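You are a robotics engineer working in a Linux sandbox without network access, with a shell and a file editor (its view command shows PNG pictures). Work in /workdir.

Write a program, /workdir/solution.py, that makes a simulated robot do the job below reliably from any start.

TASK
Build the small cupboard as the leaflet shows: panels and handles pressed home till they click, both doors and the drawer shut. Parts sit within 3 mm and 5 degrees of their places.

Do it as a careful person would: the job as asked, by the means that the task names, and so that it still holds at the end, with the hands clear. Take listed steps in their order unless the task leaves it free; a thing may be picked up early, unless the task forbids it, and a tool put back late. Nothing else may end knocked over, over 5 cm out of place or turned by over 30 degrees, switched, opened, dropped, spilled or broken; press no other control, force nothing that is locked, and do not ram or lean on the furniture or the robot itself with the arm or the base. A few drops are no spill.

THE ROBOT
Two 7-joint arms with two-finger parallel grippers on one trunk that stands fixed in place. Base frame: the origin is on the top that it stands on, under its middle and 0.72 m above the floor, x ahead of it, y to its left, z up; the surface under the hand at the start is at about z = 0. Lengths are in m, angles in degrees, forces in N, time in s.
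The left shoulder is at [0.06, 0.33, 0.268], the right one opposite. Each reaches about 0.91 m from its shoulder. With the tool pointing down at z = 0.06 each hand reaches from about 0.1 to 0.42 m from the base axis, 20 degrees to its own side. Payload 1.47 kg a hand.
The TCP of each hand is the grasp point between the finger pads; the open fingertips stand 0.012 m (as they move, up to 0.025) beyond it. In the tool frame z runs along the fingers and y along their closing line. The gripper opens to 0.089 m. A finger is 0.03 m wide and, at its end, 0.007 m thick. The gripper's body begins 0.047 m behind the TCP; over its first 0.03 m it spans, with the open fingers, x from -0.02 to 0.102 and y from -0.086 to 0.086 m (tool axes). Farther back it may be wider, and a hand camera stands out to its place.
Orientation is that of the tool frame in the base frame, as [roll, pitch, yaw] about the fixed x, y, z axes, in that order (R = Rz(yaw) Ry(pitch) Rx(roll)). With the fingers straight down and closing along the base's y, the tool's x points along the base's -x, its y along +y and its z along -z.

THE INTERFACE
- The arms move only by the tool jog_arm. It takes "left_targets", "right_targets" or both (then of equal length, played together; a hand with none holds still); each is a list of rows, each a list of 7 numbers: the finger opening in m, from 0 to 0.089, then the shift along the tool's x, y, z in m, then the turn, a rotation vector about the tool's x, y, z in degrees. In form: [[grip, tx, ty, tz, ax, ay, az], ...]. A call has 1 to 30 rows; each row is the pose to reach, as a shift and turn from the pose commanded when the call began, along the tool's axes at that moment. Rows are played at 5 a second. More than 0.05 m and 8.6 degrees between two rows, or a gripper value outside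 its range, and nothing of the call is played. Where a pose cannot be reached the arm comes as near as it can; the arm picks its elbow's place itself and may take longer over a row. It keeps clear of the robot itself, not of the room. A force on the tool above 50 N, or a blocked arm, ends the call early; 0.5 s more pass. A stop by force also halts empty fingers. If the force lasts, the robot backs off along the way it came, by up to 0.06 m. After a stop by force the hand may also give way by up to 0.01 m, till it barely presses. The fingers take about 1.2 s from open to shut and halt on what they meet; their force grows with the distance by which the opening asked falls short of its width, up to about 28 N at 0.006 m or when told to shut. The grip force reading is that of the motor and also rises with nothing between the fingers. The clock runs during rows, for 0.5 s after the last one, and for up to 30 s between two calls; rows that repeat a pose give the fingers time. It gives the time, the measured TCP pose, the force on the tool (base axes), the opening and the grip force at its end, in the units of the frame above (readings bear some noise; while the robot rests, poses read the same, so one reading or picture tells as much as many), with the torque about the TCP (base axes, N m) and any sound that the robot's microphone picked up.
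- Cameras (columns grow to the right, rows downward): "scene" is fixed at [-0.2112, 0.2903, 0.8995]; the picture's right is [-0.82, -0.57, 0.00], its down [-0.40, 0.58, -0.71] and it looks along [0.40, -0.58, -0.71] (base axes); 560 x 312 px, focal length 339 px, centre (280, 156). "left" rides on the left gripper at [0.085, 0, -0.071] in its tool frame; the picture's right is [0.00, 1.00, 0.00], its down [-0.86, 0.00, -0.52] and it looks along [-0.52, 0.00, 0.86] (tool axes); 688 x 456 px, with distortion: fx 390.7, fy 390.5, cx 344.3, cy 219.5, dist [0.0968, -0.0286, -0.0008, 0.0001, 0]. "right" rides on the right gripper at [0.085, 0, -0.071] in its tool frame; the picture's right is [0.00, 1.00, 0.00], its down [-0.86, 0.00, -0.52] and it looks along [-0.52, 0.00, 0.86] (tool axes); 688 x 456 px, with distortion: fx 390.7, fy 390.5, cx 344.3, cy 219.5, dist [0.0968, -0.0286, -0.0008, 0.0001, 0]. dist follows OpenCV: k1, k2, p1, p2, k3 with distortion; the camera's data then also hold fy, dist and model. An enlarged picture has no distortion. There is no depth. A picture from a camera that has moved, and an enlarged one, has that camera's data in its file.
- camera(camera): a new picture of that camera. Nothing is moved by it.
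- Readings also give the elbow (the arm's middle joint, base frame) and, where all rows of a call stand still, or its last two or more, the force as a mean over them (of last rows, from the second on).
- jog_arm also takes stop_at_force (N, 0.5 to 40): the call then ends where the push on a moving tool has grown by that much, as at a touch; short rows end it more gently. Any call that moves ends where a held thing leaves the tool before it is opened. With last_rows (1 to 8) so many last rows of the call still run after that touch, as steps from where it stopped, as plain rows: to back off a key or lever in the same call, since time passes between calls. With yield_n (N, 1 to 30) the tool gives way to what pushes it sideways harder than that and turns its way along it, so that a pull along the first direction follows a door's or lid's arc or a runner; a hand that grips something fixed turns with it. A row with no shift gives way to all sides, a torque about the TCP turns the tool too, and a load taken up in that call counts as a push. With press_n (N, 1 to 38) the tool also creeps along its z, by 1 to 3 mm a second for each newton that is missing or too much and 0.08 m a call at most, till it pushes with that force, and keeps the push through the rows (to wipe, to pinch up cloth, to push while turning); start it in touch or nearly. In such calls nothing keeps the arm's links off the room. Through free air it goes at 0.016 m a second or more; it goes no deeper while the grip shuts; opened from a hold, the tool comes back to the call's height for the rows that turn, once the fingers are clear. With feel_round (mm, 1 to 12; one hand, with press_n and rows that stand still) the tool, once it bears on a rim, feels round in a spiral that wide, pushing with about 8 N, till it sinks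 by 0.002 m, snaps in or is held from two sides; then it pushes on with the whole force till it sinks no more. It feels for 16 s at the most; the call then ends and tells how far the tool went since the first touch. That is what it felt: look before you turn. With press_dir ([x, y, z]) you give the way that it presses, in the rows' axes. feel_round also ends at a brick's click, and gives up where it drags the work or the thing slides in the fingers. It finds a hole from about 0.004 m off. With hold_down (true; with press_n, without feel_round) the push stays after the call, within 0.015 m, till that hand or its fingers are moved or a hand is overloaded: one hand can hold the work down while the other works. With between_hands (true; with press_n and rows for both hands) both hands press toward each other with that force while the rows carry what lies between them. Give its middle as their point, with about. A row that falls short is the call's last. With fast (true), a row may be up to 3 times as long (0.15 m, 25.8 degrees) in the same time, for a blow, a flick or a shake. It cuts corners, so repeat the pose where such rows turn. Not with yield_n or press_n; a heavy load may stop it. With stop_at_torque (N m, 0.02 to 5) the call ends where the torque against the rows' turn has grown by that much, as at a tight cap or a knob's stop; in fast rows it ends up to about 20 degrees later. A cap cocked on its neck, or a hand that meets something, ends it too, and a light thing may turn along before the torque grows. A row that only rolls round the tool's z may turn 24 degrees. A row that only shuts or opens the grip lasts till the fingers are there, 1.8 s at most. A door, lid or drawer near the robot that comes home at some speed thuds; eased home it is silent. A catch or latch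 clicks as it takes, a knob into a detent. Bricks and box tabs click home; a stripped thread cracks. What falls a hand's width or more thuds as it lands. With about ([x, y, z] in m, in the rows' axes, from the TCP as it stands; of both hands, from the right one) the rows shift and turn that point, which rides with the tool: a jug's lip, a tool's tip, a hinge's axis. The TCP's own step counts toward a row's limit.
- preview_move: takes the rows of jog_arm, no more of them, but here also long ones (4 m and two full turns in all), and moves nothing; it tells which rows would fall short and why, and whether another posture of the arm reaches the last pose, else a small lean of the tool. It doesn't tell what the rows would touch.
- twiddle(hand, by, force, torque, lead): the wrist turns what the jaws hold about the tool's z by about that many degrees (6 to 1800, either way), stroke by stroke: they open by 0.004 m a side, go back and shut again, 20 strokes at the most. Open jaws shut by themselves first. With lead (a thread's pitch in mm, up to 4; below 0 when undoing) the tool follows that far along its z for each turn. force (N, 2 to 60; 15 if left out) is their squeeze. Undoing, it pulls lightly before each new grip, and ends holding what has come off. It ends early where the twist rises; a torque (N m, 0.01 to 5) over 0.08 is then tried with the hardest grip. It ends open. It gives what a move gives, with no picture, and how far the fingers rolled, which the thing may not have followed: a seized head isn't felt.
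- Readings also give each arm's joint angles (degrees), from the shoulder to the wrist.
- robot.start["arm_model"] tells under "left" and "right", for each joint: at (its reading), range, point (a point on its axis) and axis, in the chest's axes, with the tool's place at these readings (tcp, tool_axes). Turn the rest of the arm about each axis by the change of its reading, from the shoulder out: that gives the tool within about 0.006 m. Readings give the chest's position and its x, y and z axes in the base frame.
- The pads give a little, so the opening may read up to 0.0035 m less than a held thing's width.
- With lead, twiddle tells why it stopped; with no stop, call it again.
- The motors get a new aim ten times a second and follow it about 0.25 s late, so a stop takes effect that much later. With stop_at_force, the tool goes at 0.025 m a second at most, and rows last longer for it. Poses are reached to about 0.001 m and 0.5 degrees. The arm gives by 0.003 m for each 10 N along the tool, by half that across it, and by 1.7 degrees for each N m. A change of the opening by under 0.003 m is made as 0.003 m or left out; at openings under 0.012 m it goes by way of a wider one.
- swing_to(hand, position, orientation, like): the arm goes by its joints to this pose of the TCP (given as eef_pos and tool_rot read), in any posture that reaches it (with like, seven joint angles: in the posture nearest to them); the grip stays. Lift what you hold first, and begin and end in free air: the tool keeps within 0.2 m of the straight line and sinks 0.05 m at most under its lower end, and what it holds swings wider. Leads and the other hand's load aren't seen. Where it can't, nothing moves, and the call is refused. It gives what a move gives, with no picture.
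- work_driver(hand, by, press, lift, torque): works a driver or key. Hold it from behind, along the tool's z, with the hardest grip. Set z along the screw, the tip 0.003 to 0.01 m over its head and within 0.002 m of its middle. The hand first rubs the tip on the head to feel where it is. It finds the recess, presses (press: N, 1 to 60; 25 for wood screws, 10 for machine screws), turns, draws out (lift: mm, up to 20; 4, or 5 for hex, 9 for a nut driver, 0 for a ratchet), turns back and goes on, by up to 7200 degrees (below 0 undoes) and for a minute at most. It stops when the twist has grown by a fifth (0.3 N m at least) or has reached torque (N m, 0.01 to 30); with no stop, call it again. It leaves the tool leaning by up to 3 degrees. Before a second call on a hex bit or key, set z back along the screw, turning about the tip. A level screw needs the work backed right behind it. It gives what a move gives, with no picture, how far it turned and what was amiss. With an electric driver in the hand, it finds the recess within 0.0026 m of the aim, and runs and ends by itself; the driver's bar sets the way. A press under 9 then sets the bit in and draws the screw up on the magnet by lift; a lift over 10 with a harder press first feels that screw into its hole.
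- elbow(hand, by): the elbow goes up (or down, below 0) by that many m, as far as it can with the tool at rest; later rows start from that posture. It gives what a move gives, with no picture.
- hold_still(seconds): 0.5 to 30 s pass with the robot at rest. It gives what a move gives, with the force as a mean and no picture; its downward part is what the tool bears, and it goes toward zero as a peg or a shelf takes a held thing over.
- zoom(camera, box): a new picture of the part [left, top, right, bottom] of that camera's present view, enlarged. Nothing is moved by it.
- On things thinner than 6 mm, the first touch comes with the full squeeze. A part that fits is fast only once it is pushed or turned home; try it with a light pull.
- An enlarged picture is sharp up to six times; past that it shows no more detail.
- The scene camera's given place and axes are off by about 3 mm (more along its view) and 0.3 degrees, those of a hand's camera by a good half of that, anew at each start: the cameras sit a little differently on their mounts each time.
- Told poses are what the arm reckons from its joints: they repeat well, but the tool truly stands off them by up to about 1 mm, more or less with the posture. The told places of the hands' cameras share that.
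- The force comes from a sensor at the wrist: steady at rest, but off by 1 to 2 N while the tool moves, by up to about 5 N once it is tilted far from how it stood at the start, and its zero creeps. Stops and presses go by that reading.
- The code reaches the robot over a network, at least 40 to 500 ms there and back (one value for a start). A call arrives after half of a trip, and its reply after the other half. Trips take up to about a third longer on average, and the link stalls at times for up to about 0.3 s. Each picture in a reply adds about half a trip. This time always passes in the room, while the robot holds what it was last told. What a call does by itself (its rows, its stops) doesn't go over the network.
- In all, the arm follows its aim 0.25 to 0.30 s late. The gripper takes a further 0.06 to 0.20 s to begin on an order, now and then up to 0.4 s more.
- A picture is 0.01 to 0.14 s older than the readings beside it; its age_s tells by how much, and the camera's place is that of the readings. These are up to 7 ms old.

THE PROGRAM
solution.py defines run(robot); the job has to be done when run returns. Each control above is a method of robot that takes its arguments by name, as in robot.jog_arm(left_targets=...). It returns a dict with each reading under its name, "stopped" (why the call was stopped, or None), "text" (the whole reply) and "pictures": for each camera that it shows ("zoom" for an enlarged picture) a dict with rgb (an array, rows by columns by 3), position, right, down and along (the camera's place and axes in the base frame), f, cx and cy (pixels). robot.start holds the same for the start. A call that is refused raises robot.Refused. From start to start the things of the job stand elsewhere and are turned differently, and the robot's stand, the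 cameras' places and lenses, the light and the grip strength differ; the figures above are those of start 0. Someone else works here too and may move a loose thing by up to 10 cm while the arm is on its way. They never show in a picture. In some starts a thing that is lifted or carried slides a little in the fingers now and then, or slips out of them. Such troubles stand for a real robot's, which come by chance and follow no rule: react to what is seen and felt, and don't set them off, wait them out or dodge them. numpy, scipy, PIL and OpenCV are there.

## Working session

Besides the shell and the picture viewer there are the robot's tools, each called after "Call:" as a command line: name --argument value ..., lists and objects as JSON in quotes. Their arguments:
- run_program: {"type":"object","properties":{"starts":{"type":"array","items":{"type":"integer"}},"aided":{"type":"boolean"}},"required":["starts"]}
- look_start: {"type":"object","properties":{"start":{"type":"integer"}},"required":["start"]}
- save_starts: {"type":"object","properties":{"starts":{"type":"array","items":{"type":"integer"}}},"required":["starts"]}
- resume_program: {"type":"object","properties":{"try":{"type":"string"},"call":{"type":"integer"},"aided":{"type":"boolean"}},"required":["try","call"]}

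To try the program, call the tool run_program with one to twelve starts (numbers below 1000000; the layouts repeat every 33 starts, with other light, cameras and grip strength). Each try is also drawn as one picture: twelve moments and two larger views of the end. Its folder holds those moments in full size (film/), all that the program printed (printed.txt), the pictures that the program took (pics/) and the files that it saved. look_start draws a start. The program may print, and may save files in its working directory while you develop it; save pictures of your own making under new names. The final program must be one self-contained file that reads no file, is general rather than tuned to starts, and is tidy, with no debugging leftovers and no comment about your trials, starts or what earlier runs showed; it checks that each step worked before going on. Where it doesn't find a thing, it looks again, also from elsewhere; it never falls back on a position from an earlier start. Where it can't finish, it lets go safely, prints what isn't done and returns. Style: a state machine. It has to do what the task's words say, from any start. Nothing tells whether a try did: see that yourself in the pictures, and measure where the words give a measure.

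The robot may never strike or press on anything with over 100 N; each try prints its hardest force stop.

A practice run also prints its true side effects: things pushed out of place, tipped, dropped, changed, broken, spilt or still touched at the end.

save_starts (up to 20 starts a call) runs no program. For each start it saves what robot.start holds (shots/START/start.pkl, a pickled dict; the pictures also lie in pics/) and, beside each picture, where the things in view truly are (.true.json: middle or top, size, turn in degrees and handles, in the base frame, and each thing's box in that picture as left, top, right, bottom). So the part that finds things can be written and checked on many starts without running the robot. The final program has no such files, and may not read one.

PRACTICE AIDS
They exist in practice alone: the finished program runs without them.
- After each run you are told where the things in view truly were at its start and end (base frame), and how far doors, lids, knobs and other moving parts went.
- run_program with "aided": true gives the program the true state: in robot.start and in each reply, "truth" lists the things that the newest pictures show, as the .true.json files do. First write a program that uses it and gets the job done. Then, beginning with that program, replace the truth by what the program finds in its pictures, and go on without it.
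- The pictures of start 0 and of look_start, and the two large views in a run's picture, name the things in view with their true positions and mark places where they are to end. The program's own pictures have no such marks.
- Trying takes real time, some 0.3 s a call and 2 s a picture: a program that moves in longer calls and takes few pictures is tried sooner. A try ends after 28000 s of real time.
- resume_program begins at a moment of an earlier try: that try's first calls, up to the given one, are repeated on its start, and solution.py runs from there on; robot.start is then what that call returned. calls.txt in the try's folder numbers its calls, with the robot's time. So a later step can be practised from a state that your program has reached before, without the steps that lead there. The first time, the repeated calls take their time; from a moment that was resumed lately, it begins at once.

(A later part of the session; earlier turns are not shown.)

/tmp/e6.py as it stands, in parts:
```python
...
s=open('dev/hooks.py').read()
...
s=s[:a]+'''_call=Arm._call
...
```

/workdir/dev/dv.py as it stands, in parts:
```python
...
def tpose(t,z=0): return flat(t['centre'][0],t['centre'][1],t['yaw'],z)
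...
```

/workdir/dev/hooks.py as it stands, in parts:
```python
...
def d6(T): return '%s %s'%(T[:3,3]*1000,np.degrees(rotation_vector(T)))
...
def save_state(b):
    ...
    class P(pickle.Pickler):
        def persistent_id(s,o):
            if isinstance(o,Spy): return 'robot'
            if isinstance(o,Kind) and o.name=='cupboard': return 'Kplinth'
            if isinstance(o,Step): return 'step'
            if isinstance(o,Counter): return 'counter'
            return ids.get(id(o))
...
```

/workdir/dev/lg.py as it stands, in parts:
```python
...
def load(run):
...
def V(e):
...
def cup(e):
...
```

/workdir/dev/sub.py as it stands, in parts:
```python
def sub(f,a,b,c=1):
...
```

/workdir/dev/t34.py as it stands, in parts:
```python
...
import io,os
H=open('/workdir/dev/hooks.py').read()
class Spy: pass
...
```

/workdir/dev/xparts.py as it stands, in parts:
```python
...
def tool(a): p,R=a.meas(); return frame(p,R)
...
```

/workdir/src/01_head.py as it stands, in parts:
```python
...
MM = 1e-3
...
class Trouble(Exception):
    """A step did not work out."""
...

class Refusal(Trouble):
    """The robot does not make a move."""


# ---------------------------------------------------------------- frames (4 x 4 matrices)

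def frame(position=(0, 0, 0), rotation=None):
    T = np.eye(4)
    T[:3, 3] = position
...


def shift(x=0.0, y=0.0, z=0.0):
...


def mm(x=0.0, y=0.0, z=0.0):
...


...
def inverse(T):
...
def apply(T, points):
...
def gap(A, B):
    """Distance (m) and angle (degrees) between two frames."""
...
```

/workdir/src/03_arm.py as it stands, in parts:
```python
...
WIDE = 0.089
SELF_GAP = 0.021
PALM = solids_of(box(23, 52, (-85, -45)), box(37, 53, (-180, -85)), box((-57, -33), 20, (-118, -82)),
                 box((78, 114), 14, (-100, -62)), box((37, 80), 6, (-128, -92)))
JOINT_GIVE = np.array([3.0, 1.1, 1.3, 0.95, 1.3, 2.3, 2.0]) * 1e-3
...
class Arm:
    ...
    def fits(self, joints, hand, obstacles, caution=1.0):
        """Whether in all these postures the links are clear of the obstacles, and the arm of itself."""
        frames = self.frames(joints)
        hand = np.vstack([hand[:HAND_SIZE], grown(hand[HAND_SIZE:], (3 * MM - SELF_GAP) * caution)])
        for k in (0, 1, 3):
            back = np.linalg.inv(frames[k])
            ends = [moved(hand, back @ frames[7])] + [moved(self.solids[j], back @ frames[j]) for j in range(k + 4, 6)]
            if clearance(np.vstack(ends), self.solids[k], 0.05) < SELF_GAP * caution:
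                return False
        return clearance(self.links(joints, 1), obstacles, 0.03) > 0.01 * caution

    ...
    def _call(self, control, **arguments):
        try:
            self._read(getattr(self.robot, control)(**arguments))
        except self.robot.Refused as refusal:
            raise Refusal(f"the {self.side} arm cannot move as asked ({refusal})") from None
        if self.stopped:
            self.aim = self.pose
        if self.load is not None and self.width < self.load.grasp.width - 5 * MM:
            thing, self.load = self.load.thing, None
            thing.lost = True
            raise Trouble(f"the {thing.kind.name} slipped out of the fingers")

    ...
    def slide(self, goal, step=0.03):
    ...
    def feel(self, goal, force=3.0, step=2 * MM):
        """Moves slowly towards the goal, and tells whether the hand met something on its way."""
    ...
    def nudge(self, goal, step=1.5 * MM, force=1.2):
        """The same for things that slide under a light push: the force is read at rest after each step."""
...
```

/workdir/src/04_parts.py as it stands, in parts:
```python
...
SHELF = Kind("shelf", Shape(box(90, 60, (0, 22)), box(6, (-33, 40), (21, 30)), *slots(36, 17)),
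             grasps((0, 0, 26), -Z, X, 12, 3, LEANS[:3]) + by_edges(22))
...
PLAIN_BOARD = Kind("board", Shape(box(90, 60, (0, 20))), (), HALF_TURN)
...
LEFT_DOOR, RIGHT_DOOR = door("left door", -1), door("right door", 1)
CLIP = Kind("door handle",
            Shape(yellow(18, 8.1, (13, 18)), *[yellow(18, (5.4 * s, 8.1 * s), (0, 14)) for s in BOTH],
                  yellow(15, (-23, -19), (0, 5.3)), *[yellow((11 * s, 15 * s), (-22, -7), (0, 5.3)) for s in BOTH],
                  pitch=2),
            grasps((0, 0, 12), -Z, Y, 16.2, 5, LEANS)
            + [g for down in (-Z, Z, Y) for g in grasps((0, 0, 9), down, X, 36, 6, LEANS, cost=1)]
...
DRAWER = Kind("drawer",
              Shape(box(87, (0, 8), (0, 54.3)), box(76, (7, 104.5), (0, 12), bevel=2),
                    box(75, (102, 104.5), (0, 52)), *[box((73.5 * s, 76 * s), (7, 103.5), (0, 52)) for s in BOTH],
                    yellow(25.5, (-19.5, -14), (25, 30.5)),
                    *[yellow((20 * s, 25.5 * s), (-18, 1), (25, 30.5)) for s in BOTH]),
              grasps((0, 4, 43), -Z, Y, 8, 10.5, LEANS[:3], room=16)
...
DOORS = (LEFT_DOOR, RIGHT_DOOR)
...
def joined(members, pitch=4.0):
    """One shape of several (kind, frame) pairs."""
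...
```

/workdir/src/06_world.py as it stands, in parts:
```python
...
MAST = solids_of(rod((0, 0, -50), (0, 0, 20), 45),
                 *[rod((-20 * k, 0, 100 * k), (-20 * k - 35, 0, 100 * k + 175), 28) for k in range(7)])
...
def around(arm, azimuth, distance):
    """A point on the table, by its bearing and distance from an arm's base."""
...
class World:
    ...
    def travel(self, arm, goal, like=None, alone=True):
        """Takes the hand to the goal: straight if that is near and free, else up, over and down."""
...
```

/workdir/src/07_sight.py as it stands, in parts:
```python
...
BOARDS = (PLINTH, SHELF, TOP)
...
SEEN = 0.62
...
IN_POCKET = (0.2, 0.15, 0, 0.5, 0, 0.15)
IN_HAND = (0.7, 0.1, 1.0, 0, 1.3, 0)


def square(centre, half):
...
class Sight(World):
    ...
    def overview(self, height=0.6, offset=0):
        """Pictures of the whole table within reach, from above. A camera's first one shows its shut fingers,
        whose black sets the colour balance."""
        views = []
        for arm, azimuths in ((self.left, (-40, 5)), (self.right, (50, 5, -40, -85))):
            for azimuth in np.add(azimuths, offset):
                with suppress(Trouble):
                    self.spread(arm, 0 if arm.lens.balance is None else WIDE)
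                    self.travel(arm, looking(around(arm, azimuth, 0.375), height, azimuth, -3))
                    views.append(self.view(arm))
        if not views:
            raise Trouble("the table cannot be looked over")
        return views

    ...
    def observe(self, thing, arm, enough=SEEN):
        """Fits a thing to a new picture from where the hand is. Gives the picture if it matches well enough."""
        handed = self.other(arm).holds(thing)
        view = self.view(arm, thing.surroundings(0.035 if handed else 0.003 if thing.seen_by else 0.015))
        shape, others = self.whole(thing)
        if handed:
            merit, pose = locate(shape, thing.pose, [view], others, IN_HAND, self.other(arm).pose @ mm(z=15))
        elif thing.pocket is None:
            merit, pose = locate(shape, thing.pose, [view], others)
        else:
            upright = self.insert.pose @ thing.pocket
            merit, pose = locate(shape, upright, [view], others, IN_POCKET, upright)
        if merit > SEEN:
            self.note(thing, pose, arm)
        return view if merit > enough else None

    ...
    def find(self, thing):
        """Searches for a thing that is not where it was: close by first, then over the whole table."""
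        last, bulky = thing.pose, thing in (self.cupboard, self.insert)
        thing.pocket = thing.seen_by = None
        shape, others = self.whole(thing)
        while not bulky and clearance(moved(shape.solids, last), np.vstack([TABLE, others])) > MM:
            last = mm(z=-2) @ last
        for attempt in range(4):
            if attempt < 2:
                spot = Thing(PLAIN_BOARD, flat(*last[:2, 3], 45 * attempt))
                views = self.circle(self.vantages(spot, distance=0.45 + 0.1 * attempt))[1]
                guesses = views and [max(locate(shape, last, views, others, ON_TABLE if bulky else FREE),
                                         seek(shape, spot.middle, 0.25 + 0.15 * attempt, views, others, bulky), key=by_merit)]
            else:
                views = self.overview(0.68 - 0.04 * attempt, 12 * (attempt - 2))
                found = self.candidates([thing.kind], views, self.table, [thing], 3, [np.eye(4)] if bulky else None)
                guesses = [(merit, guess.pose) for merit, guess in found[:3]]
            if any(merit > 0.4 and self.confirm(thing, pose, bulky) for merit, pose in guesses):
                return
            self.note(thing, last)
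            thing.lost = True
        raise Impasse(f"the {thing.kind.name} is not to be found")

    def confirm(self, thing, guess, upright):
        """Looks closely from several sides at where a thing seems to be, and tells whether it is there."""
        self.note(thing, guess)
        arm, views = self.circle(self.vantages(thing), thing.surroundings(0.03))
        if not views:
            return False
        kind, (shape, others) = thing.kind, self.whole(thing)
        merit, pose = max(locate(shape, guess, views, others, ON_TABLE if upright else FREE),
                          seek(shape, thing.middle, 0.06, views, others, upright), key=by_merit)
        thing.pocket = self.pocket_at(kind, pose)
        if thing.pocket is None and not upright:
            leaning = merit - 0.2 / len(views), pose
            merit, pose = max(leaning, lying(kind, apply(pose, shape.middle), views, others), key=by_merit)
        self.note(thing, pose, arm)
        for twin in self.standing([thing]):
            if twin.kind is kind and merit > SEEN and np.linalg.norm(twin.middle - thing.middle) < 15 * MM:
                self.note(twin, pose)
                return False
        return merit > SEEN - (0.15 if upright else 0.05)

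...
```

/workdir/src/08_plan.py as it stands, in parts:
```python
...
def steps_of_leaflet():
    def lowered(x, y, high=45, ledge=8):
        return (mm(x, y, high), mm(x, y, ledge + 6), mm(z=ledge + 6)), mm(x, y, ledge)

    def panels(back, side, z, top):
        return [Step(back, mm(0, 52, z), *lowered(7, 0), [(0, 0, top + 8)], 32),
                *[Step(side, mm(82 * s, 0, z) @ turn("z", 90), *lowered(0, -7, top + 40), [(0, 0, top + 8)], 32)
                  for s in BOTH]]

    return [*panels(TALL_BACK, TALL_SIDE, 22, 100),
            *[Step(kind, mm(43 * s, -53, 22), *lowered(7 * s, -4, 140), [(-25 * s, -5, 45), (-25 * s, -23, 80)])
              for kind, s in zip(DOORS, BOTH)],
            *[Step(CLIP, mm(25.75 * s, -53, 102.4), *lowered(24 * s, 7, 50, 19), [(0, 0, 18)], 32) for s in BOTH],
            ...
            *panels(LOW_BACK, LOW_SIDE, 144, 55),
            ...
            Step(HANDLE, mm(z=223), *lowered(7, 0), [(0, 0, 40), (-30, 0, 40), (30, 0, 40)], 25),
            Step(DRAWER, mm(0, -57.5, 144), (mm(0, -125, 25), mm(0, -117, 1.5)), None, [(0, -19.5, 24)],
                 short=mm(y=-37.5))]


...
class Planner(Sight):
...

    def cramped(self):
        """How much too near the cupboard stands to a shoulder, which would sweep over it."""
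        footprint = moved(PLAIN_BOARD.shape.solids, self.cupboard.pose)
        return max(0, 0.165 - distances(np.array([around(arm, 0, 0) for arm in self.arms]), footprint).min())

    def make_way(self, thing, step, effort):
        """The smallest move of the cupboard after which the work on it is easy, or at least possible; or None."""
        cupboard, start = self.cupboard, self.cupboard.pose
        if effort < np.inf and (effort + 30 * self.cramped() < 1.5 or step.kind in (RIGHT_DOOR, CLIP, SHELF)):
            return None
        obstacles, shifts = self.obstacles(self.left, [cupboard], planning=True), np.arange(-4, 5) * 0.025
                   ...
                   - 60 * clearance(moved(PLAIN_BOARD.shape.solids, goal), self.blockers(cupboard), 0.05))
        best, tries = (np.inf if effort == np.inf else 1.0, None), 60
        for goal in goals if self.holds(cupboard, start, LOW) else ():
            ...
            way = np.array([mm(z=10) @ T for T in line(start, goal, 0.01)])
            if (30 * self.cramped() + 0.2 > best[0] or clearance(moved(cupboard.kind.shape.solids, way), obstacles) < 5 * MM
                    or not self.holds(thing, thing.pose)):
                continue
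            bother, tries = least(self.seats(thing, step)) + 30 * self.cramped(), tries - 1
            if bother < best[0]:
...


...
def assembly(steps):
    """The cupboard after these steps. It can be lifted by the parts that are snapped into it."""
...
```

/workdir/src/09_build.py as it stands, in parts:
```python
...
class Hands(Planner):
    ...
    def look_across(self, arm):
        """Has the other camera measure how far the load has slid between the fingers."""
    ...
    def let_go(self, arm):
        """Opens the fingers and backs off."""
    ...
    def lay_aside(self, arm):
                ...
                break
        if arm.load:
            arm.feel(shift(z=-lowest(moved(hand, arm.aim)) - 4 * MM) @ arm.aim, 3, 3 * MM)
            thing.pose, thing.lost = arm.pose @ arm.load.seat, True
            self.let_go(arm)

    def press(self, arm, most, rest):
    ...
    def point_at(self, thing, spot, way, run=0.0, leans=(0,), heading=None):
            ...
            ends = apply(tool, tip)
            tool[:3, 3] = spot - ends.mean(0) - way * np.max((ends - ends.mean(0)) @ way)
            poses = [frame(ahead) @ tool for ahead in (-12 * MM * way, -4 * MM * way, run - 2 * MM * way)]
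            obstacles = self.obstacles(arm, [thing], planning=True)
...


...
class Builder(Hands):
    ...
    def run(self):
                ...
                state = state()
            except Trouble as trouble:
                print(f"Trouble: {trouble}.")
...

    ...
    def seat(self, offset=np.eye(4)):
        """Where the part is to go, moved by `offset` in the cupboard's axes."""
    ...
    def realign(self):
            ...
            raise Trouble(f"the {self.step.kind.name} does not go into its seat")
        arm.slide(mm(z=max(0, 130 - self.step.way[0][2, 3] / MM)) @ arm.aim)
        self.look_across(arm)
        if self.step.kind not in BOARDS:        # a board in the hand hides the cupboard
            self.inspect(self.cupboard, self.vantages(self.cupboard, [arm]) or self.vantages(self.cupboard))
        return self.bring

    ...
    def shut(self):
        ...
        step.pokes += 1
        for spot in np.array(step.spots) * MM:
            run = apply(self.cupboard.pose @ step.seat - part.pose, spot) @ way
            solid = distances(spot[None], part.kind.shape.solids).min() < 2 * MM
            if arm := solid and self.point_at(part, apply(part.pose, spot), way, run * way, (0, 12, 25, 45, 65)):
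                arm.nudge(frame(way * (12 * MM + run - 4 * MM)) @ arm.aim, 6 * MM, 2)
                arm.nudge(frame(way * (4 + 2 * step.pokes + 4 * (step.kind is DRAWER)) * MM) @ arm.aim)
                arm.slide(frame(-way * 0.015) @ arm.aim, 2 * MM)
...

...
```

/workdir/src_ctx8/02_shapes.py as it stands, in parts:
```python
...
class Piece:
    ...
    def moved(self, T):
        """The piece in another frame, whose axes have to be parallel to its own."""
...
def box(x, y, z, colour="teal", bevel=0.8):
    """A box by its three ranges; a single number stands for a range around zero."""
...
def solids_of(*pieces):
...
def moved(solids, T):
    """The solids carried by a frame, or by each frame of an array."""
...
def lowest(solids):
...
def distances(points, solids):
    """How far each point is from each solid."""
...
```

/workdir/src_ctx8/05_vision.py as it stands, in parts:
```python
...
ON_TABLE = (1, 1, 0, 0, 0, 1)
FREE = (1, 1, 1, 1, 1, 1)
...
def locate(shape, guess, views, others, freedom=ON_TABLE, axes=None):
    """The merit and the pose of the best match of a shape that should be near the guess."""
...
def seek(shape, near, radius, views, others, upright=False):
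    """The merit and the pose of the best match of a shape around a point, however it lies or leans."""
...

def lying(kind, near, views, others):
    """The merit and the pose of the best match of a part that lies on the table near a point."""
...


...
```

View /workdir/dev/m.png

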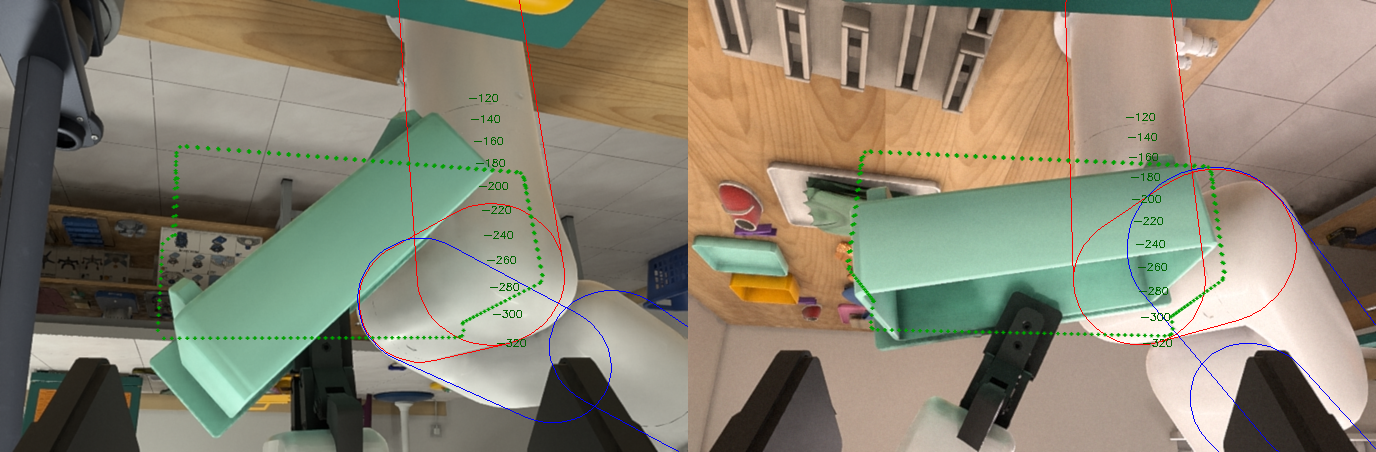

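```bash
cd /workdir && cat > /tmp/e3.py <<'EOF'
exec(open('/workdir/dev/sub.py').read())
sub('src/01_head.py','''class Refusal(Trouble):
    """The robot does not make a move."""
''','''class Refusal(Trouble):
    """The robot does not make a move."""


class Slip(Exception):
    """A load has left the fingers, which ends whatever was under way."""
    weight = 1
''')
sub('src/03_arm.py','''raise Trouble(f"the {thing.kind.name} slipped out''','''raise Slip(f"the {thing.kind.name} slipped out''')
sub('src/03_arm.py','''(3 * MM - SELF_GAP) * caution''','''(LOAD_GAP - SELF_GAP) * caution''')
sub('src/03_arm.py','''SELF_GAP = 0.021
''','''SELF_GAP = 0.021
LOAD_GAP = 0.013
''')
sub('src/09_build.py','''            except Trouble as trouble:''','''            except (Trouble, Slip) as trouble:''')
sub('src/09_build.py','''            with suppress(Trouble):
                if arm.load or action''','''            with suppress(Trouble, Slip):
                if arm.load or action''')
sub('src/09_build.py','''        if arm.load:
            arm.feel(shift(z=-lowest(moved(hand, arm.aim)) - 4 * MM) @ arm.aim, 3, 3 * MM)
            thing.pose, thing.lost = arm.pose @ arm.load.seat, True
            self.let_go(arm)
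''','''        arm.feel(shift(z=-lowest(moved(hand, arm.aim)) - 4 * MM) @ arm.aim, 3, 3 * MM)
        thing.lost = True
        self.let_go(arm)
''')
# the drawer's run keeps away from the shoulders
sub('src/08_plan.py','''    def cramped(self):
        """How much too near the cupboard stands to a shoulder, which would sweep over it."""
        footprint = moved(PLAIN_BOARD.shape.solids, self.cupboard.pose)
        return max(0, 0.165 - distances(np.array([around(arm, 0, 0) for arm in self.arms]), footprint).min())
''','''    def cramped(self, step):
        """A cost for the cupboard, or the drawer's run, being so near a shoulder that this would sweep over it."""
        run = solids_of(box(90, (-180 if step.kind is DRAWER else -60, 60), (0, 20)))
        axes = np.array([around(arm, 0, 0) for arm in self.arms])
        return 30 * max(0, 0.165 - distances(axes, moved(run, self.cupboard.pose)).min())
''')
sub('src/08_plan.py','''        cupboard, start = self.cupboard, self.cupboard.pose
        if effort < np.inf and (effort + 30 * self.cramped() < 1.5 or step.kind in (RIGHT_DOOR, CLIP, SHELF)):
''','''        cupboard, start, effort = self.cupboard, self.cupboard.pose, effort + self.cramped(step)
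        if effort < 1.5 or effort < np.inf and step.kind in (RIGHT_DOOR, CLIP, SHELF):
''')
sub('src/08_plan.py','''(np.inf if effort == np.inf else 1.0, None), 60''','''(max(1.0, effort - 1), None), 60''')
sub('src/08_plan.py','''(30 * self.cramped() + 0.2 > best[0] or''','''(self.cramped(step) + 0.2 > best[0] or''')
sub('src/08_plan.py','''+ 30 * self.cramped(), tries - 1''','''+ self.cramped(step), tries - 1''')
# pokes
sub('src/08_plan.py','''None, [(0, -19.5, 24)],
                 short=mm(y=-37.5))]''','''None,
                 [(0, 0, 44), (0, -19.5, 22)], short=mm(y=-37.5))]''')
sub('src/08_plan.py','''(-25 * s, -23, 80)''','''(-25 * s, -23, 78)''')
sub('src/09_build.py','''            tool[:3, 3] = spot - ends.mean(0) - way * np.max((ends - ends.mean(0)) @ way)
''','''            tool[:3, 3] = spot - ends[ends @ way > np.max(ends @ way) - MM].mean(0)
''')
sub('src/09_build.py','''        for spot in np.array(step.spots) * MM:
''','''        for spot in np.roll(step.spots, step.pokes // 2, 0) * MM:
''')
sub('src/09_build.py','''.min() < 2 * MM
            if arm := solid''','''.min() < 4 * MM
            if arm := solid''')
sub('src/09_build.py','''                arm.nudge(frame(way * (12 * MM + run - 4 * MM)) @ arm.aim, 6 * MM, 2)
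                arm.nudge(''','''                if not arm.nudge(frame(way * (12 * MM + run - 4 * MM)) @ arm.aim, 6 * MM, 2):
                    arm.nudge(''')
sub('src/09_build.py','''        arm.slide(mm(z=max(0, 130 - self.step.way[0][2, 3] / MM)) @ arm.aim)
        self.look_across(arm)
        if self.step.kind not in BOARDS:        # a board in the hand hides the cupboard
''','''        self.travel(arm, mm(z=max(0, 130 - self.step.way[0][2, 3] / MM)) @ arm.aim, arm.joints)
        self.look_across(arm)
        if self.step.kind not in (*BOARDS, DRAWER):     # these hide the cupboard from the hand's own camera
''')
# sight
sub('src/07_sight.py','''            merit, pose = locate(shape, thing.pose, [view], others)
''','''            merit, pose = locate(shape, thing.pose, [view], others)
            if merit < SEEN and thing is self.cupboard:
                merit, pose = locate(shape, thing.pose, [view], np.vstack([others, moved(SWINGING, thing.pose)]))
''')
sub('src/07_sight.py','''IN_HAND = (0.7, 0.1, 1.0, 0, 1.3, 0)
''','''IN_HAND = (0.7, 0.1, 1.0, 0, 1.3, 0)
SWINGING = solids_of(box(89, (-100, -47), (23, 198), "dark"))       # where doors and drawer may stand ajar
''')
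sub('src/07_sight.py','''                guesses = views and [max(locate(shape, last, views, others, ON_TABLE if bulky else FREE),
                                         seek(shape, spot.middle, 0.25 + 0.15 * attempt, views, others, bulky), key=by_merit)]
''','''                guesses = views and [pinpoint(shape, last, 0.25 + 0.15 * attempt, views, others, bulky)]
''')
sub('src/07_sight.py','''        merit, pose = max(locate(shape, guess, views, others, ON_TABLE if upright else FREE),
                          seek(shape, thing.middle, 0.06, views, others, upright), key=by_merit)
''','''        merit, pose = pinpoint(shape, guess, 0.06, views, others, upright)
''')
sub('src/05_vision.py','''def lying(kind, near, views, others):''','''def pinpoint(shape, guess, radius, views, others, upright):
    """The better of the matches at a guess and around it. What stays upright has hardly turned far."""
    there = locate(shape, guess, views, others, ON_TABLE if upright else FREE)
    elsewhere = seek(shape, apply(guess, shape.middle), radius, views, others, upright)
    return elsewhere if elsewhere[0] > there[0] + 0.1 * upright else there


def lying(kind, near, views, others):''')
sub('dev/hooks.py','''            if isinstance(o,Kind) and o.name=='cupboard': return 'Kplinth'
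''','''            if isinstance(o,Kind): return 'Kplinth' if o.name=='cupboard' else 'K'+o.name
''')
EOF
python /tmp/e3.py; grep -n 'cramped' dev/*.py | cut -c1-120; cat > dev/t40.py <<'EOF'
# front views with parts ajar: merit with and without the masked zone
exec(open('/workdir/dev/lg.py').read().split("if __name__")[0])
for run,idx in (('033_start220',[54,55]),('033_start228',[56,57,58]),('033_start222',[51]),('033_start200',[49]),('033_start206',[48])):
    L=load(run)
    for i in idx:
        e=L[i]; v=V(e); T,mem=cup(e); sh=joined(mem); tt=[t for t in e['truth'] if 'plinth' in t['name']][0]; P=tpose(tt)
        r=[locate(sh,T,[v],o) for o in (MAST,np.vstack([MAST,moved(SWINGING,T)]))]
        print(run,i,*['q%.2f %s'%(q,d6(inverse(P)@X)) for q,X in r],sep=' | ')
        T=P; steps=steps_of_leaflet(); T=r[1][1]
        for step in [s for s in steps if not s.push]:
            group=[step]+[o for o in steps if o.kind is CLIP and gap(o.seat,step.seat)[0]<.09 and step.kind in DOORS]
            shape=joined([(x.kind,inverse(step.seat)@x.seat) for x in group],3); rest=assembly([o for o in steps if o not in group]); seat=T@step.seat
            fr=(0.03,1,0.03,0,0,0) if step.kind is DRAWER else (0.03,0.03,0.03,0,0,1.5)
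            q,X=locate(shape,seat,[v],np.vstack([MAST,moved(rest.shape.solids,T)]),fr,seat@mm(37*np.sign(step.seat[0,3]))); print('     ',step.kind.name,'q%.2f'%q,d6(inverse(seat)@X))
EOF
python dev/t40.py
```

```text
dev/drops.py:15:        if th is None or W.cramped()>0 or least(W.seats(th,st))==np.inf: continue
dev/dry.py:72:        if s.surveyed and s.steps and DROP and len(s.done) not in s.dropped and not s.placed and s.checked
033_start220 | 54 | q0.56 [-1.   -1.19  0.  ] [0.   0.   0.09] | q0.85 [-1.55 -2.31  0.  ] [ 0.    0.   -0.16]
      left door q0.46 [0.39 0.67 0.46] [0.   0.   0.73]
      right door q0.40 [-0.46 -0.14  0.03] [0.   0.   0.99]
      drawer q0.92 [ -0.97 -34.79  -0.11] [0. 0. 0.]
033_start220 | 55 | q0.44 [-1.53 -1.45  0.  ] [ 0.    0.   -0.19] | q0.72 [-2.15 -2.57  0.  ] [ 0.    0.   -0.42]
      left door q0.33 [0.05 0.76 0.4 ] [0.   0.   0.23]
      right door q0.10 [-0.35  1.35  0.07] [ 0.    0.   -0.64]
      drawer q0.76 [ -0.48 -33.8   -0.55] [ 0.  0. -0.]
033_start228 | 56 | q0.58 [ 0.05 -1.88  0.  ] [ 0.    0.   -0.27] | q0.84 [ 0.09 -2.49  0.  ] [ 0.    0.   -0.23]
      left door q0.94 [-0.53 -2.33  0.83] [ 0.    0.   -4.94]
      right door q0.85 [ 1.04 -9.82  0.55] [ 0.    0.   17.89]
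      drawer q0.87 [-1.14  2.28 -0.64] [ 0.  0. -0.]
033_start228 | 57 | q0.53 [-1.03 -0.83  0.  ] [0.   0.   0.35] | q0.86 [-1.23 -1.13  0.  ] [ 0.    0.   -0.21]
      left door q0.79 [-0.01 -2.93  0.71] [ 0.   0.  -5.8]
      right door q0.87 [  1.88 -10.55   0.54] [ 0.    0.   18.08]
      drawer q0.91 [-0.41  1.24 -0.66] [0. 0. 0.]
033_start228 | 58 | q0.55 [ 0.28 -0.85  0.  ] [ 0.    0.   -0.64] | q0.84 [ 0.51 -1.07  0.  ] [ 0.    0.   -0.15]
      left door q0.30 [-0.46 -3.05  0.49] [ 0.    0.   -5.39]
      right door q0.89 [  1.56 -11.01   0.59] [ 0.   0.  18.2]
      drawer q0.90 [ 0.36  0.48 -0.64] [0. 0. 0.]
033_start222 | 51 | q0.70 [ 0.27 -2.14  0.  ] [0.   0.   0.55] | q0.83 [ 0.14 -4.51  0.  ] [0.   0.   0.56]
      left door q0.84 [1.2  1.92 0.65] [0.   0.   0.17]
      right door q0.81 [0.88 0.85 0.72] [ 0.    0.   -0.09]
      drawer q0.84 [  0.9  -31.18  -0.16] [0. 0. 0.]
033_start200 | 49 | q0.77 [-1.08 -1.    0.  ] [ 0.    0.   -0.11] | q0.84 [-0.9  -3.04  0.  ] [ 0.    0.   -0.11]
      left door q0.90 [-0.87  0.98  0.93] [0.   0.   0.16]
      right door q0.82 [-0.86  1.67  0.49] [ 0.   0.  -0.6]
      drawer q0.89 [-1.54  1.75 -0.47] [ 0.  0. -0.]
033_start206 | 48 | q0.80 [ 1.5  -1.36  0.  ] [ 0.    0.   -0.25] | q0.84 [ 1.62 -2.97  0.  ] [ 0.    0.   -0.03]
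      left door q0.91 [-0.91  0.95  1.03] [0.   0.   0.42]
      right door q0.81 [-0.76  0.69  0.4 ] [0.   0.   0.48]
      drawer q0.93 [ 0.21  1.17 -0.29] [ 0.  0. -0.]
```

```bash
cd /workdir && wc -l src/*.py && ls dev runs
```

```text
   124 src/01_head.py
   176 src/02_shapes.py
   270 src/03_arm.py
   202 src/04_parts.py
   420 src/05_vision.py
   203 src/06_world.py
   287 src/07_sight.py
   216 src/08_plan.py
   523 src/09_build.py
  2421 total
dev:
bench.py
cov.py
cov2.py
dr.py
drops.py
dry.py
dryall.sh
dv.py
f.py
hooks.py
kin.py
kin0.py
lay0.png
lay1.png
lay2.png
layouts.py
lg.py
m.png
m2.png
meas1.py
meas2.py
mk.sh
mont.py
pts.pkl
r_plinth.png
r_shelf.png
rect.py
s.sh
sc0.png
sc1.png
sc2.png
showlog.py
st.py
state.py
stats.py
sub.py
sv.py
t1.py
t10.py
t11.py
t12.py
t13.py
t14.py
t15.py
t16.py
t17.py
t18.py
t19.py
t2.py
t20.py
t21.py
t22.py
t23.py
t24.py
t25.py
t3.py
t30.py
t31.py
t32.py
t33.py
t34.py
t35.py
t36.py
t37.py
t38.py
t39.py
t4.py
t40.py
t5.py
t6.py
t7.py
t8.py
t9.py
x1.py
x10.py
x11.py
x2.py
x3.py
x4.py
x5.py
x6.py
x7.py
x8.py
x8b.py
x9.py
xlib.py
xparts.py

runs:
003_start1
004_start4
005_start7
006_start7
007_start7
008_start7
009_start40
010_start40
011_start7
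012_start7
013_start7
014_start35
014_start37
015_start33
015_start34
015_start36
015_start38
015_start39
015_start42
015_start44
015_start46
015_start49
015_start51
015_start53
015_start61
016_start40
017_start40
018_start40
019_start40
020_start40
021_start40
022_start22
023_start31
024_start40
025_start40
026_start101
026_start104
026_start112
026_start125
027_start103
027_start106
027_start109
027_start117
028_start102
028_start107
028_start115
028_start118
028_start121
028_start129
028_start137
028_start145
029_start165
029_start166
029_start169
029_start171
029_start172
029_start174
029_start175
029_start176
030_start177
030_start179
030_start180
030_start182
031_start180
032_start182
033_start200
033_start201
033_start203
033_start206
033_start211
033_start214
033_start216
033_start217
033_start220
033_start221
033_start222
033_start228
```

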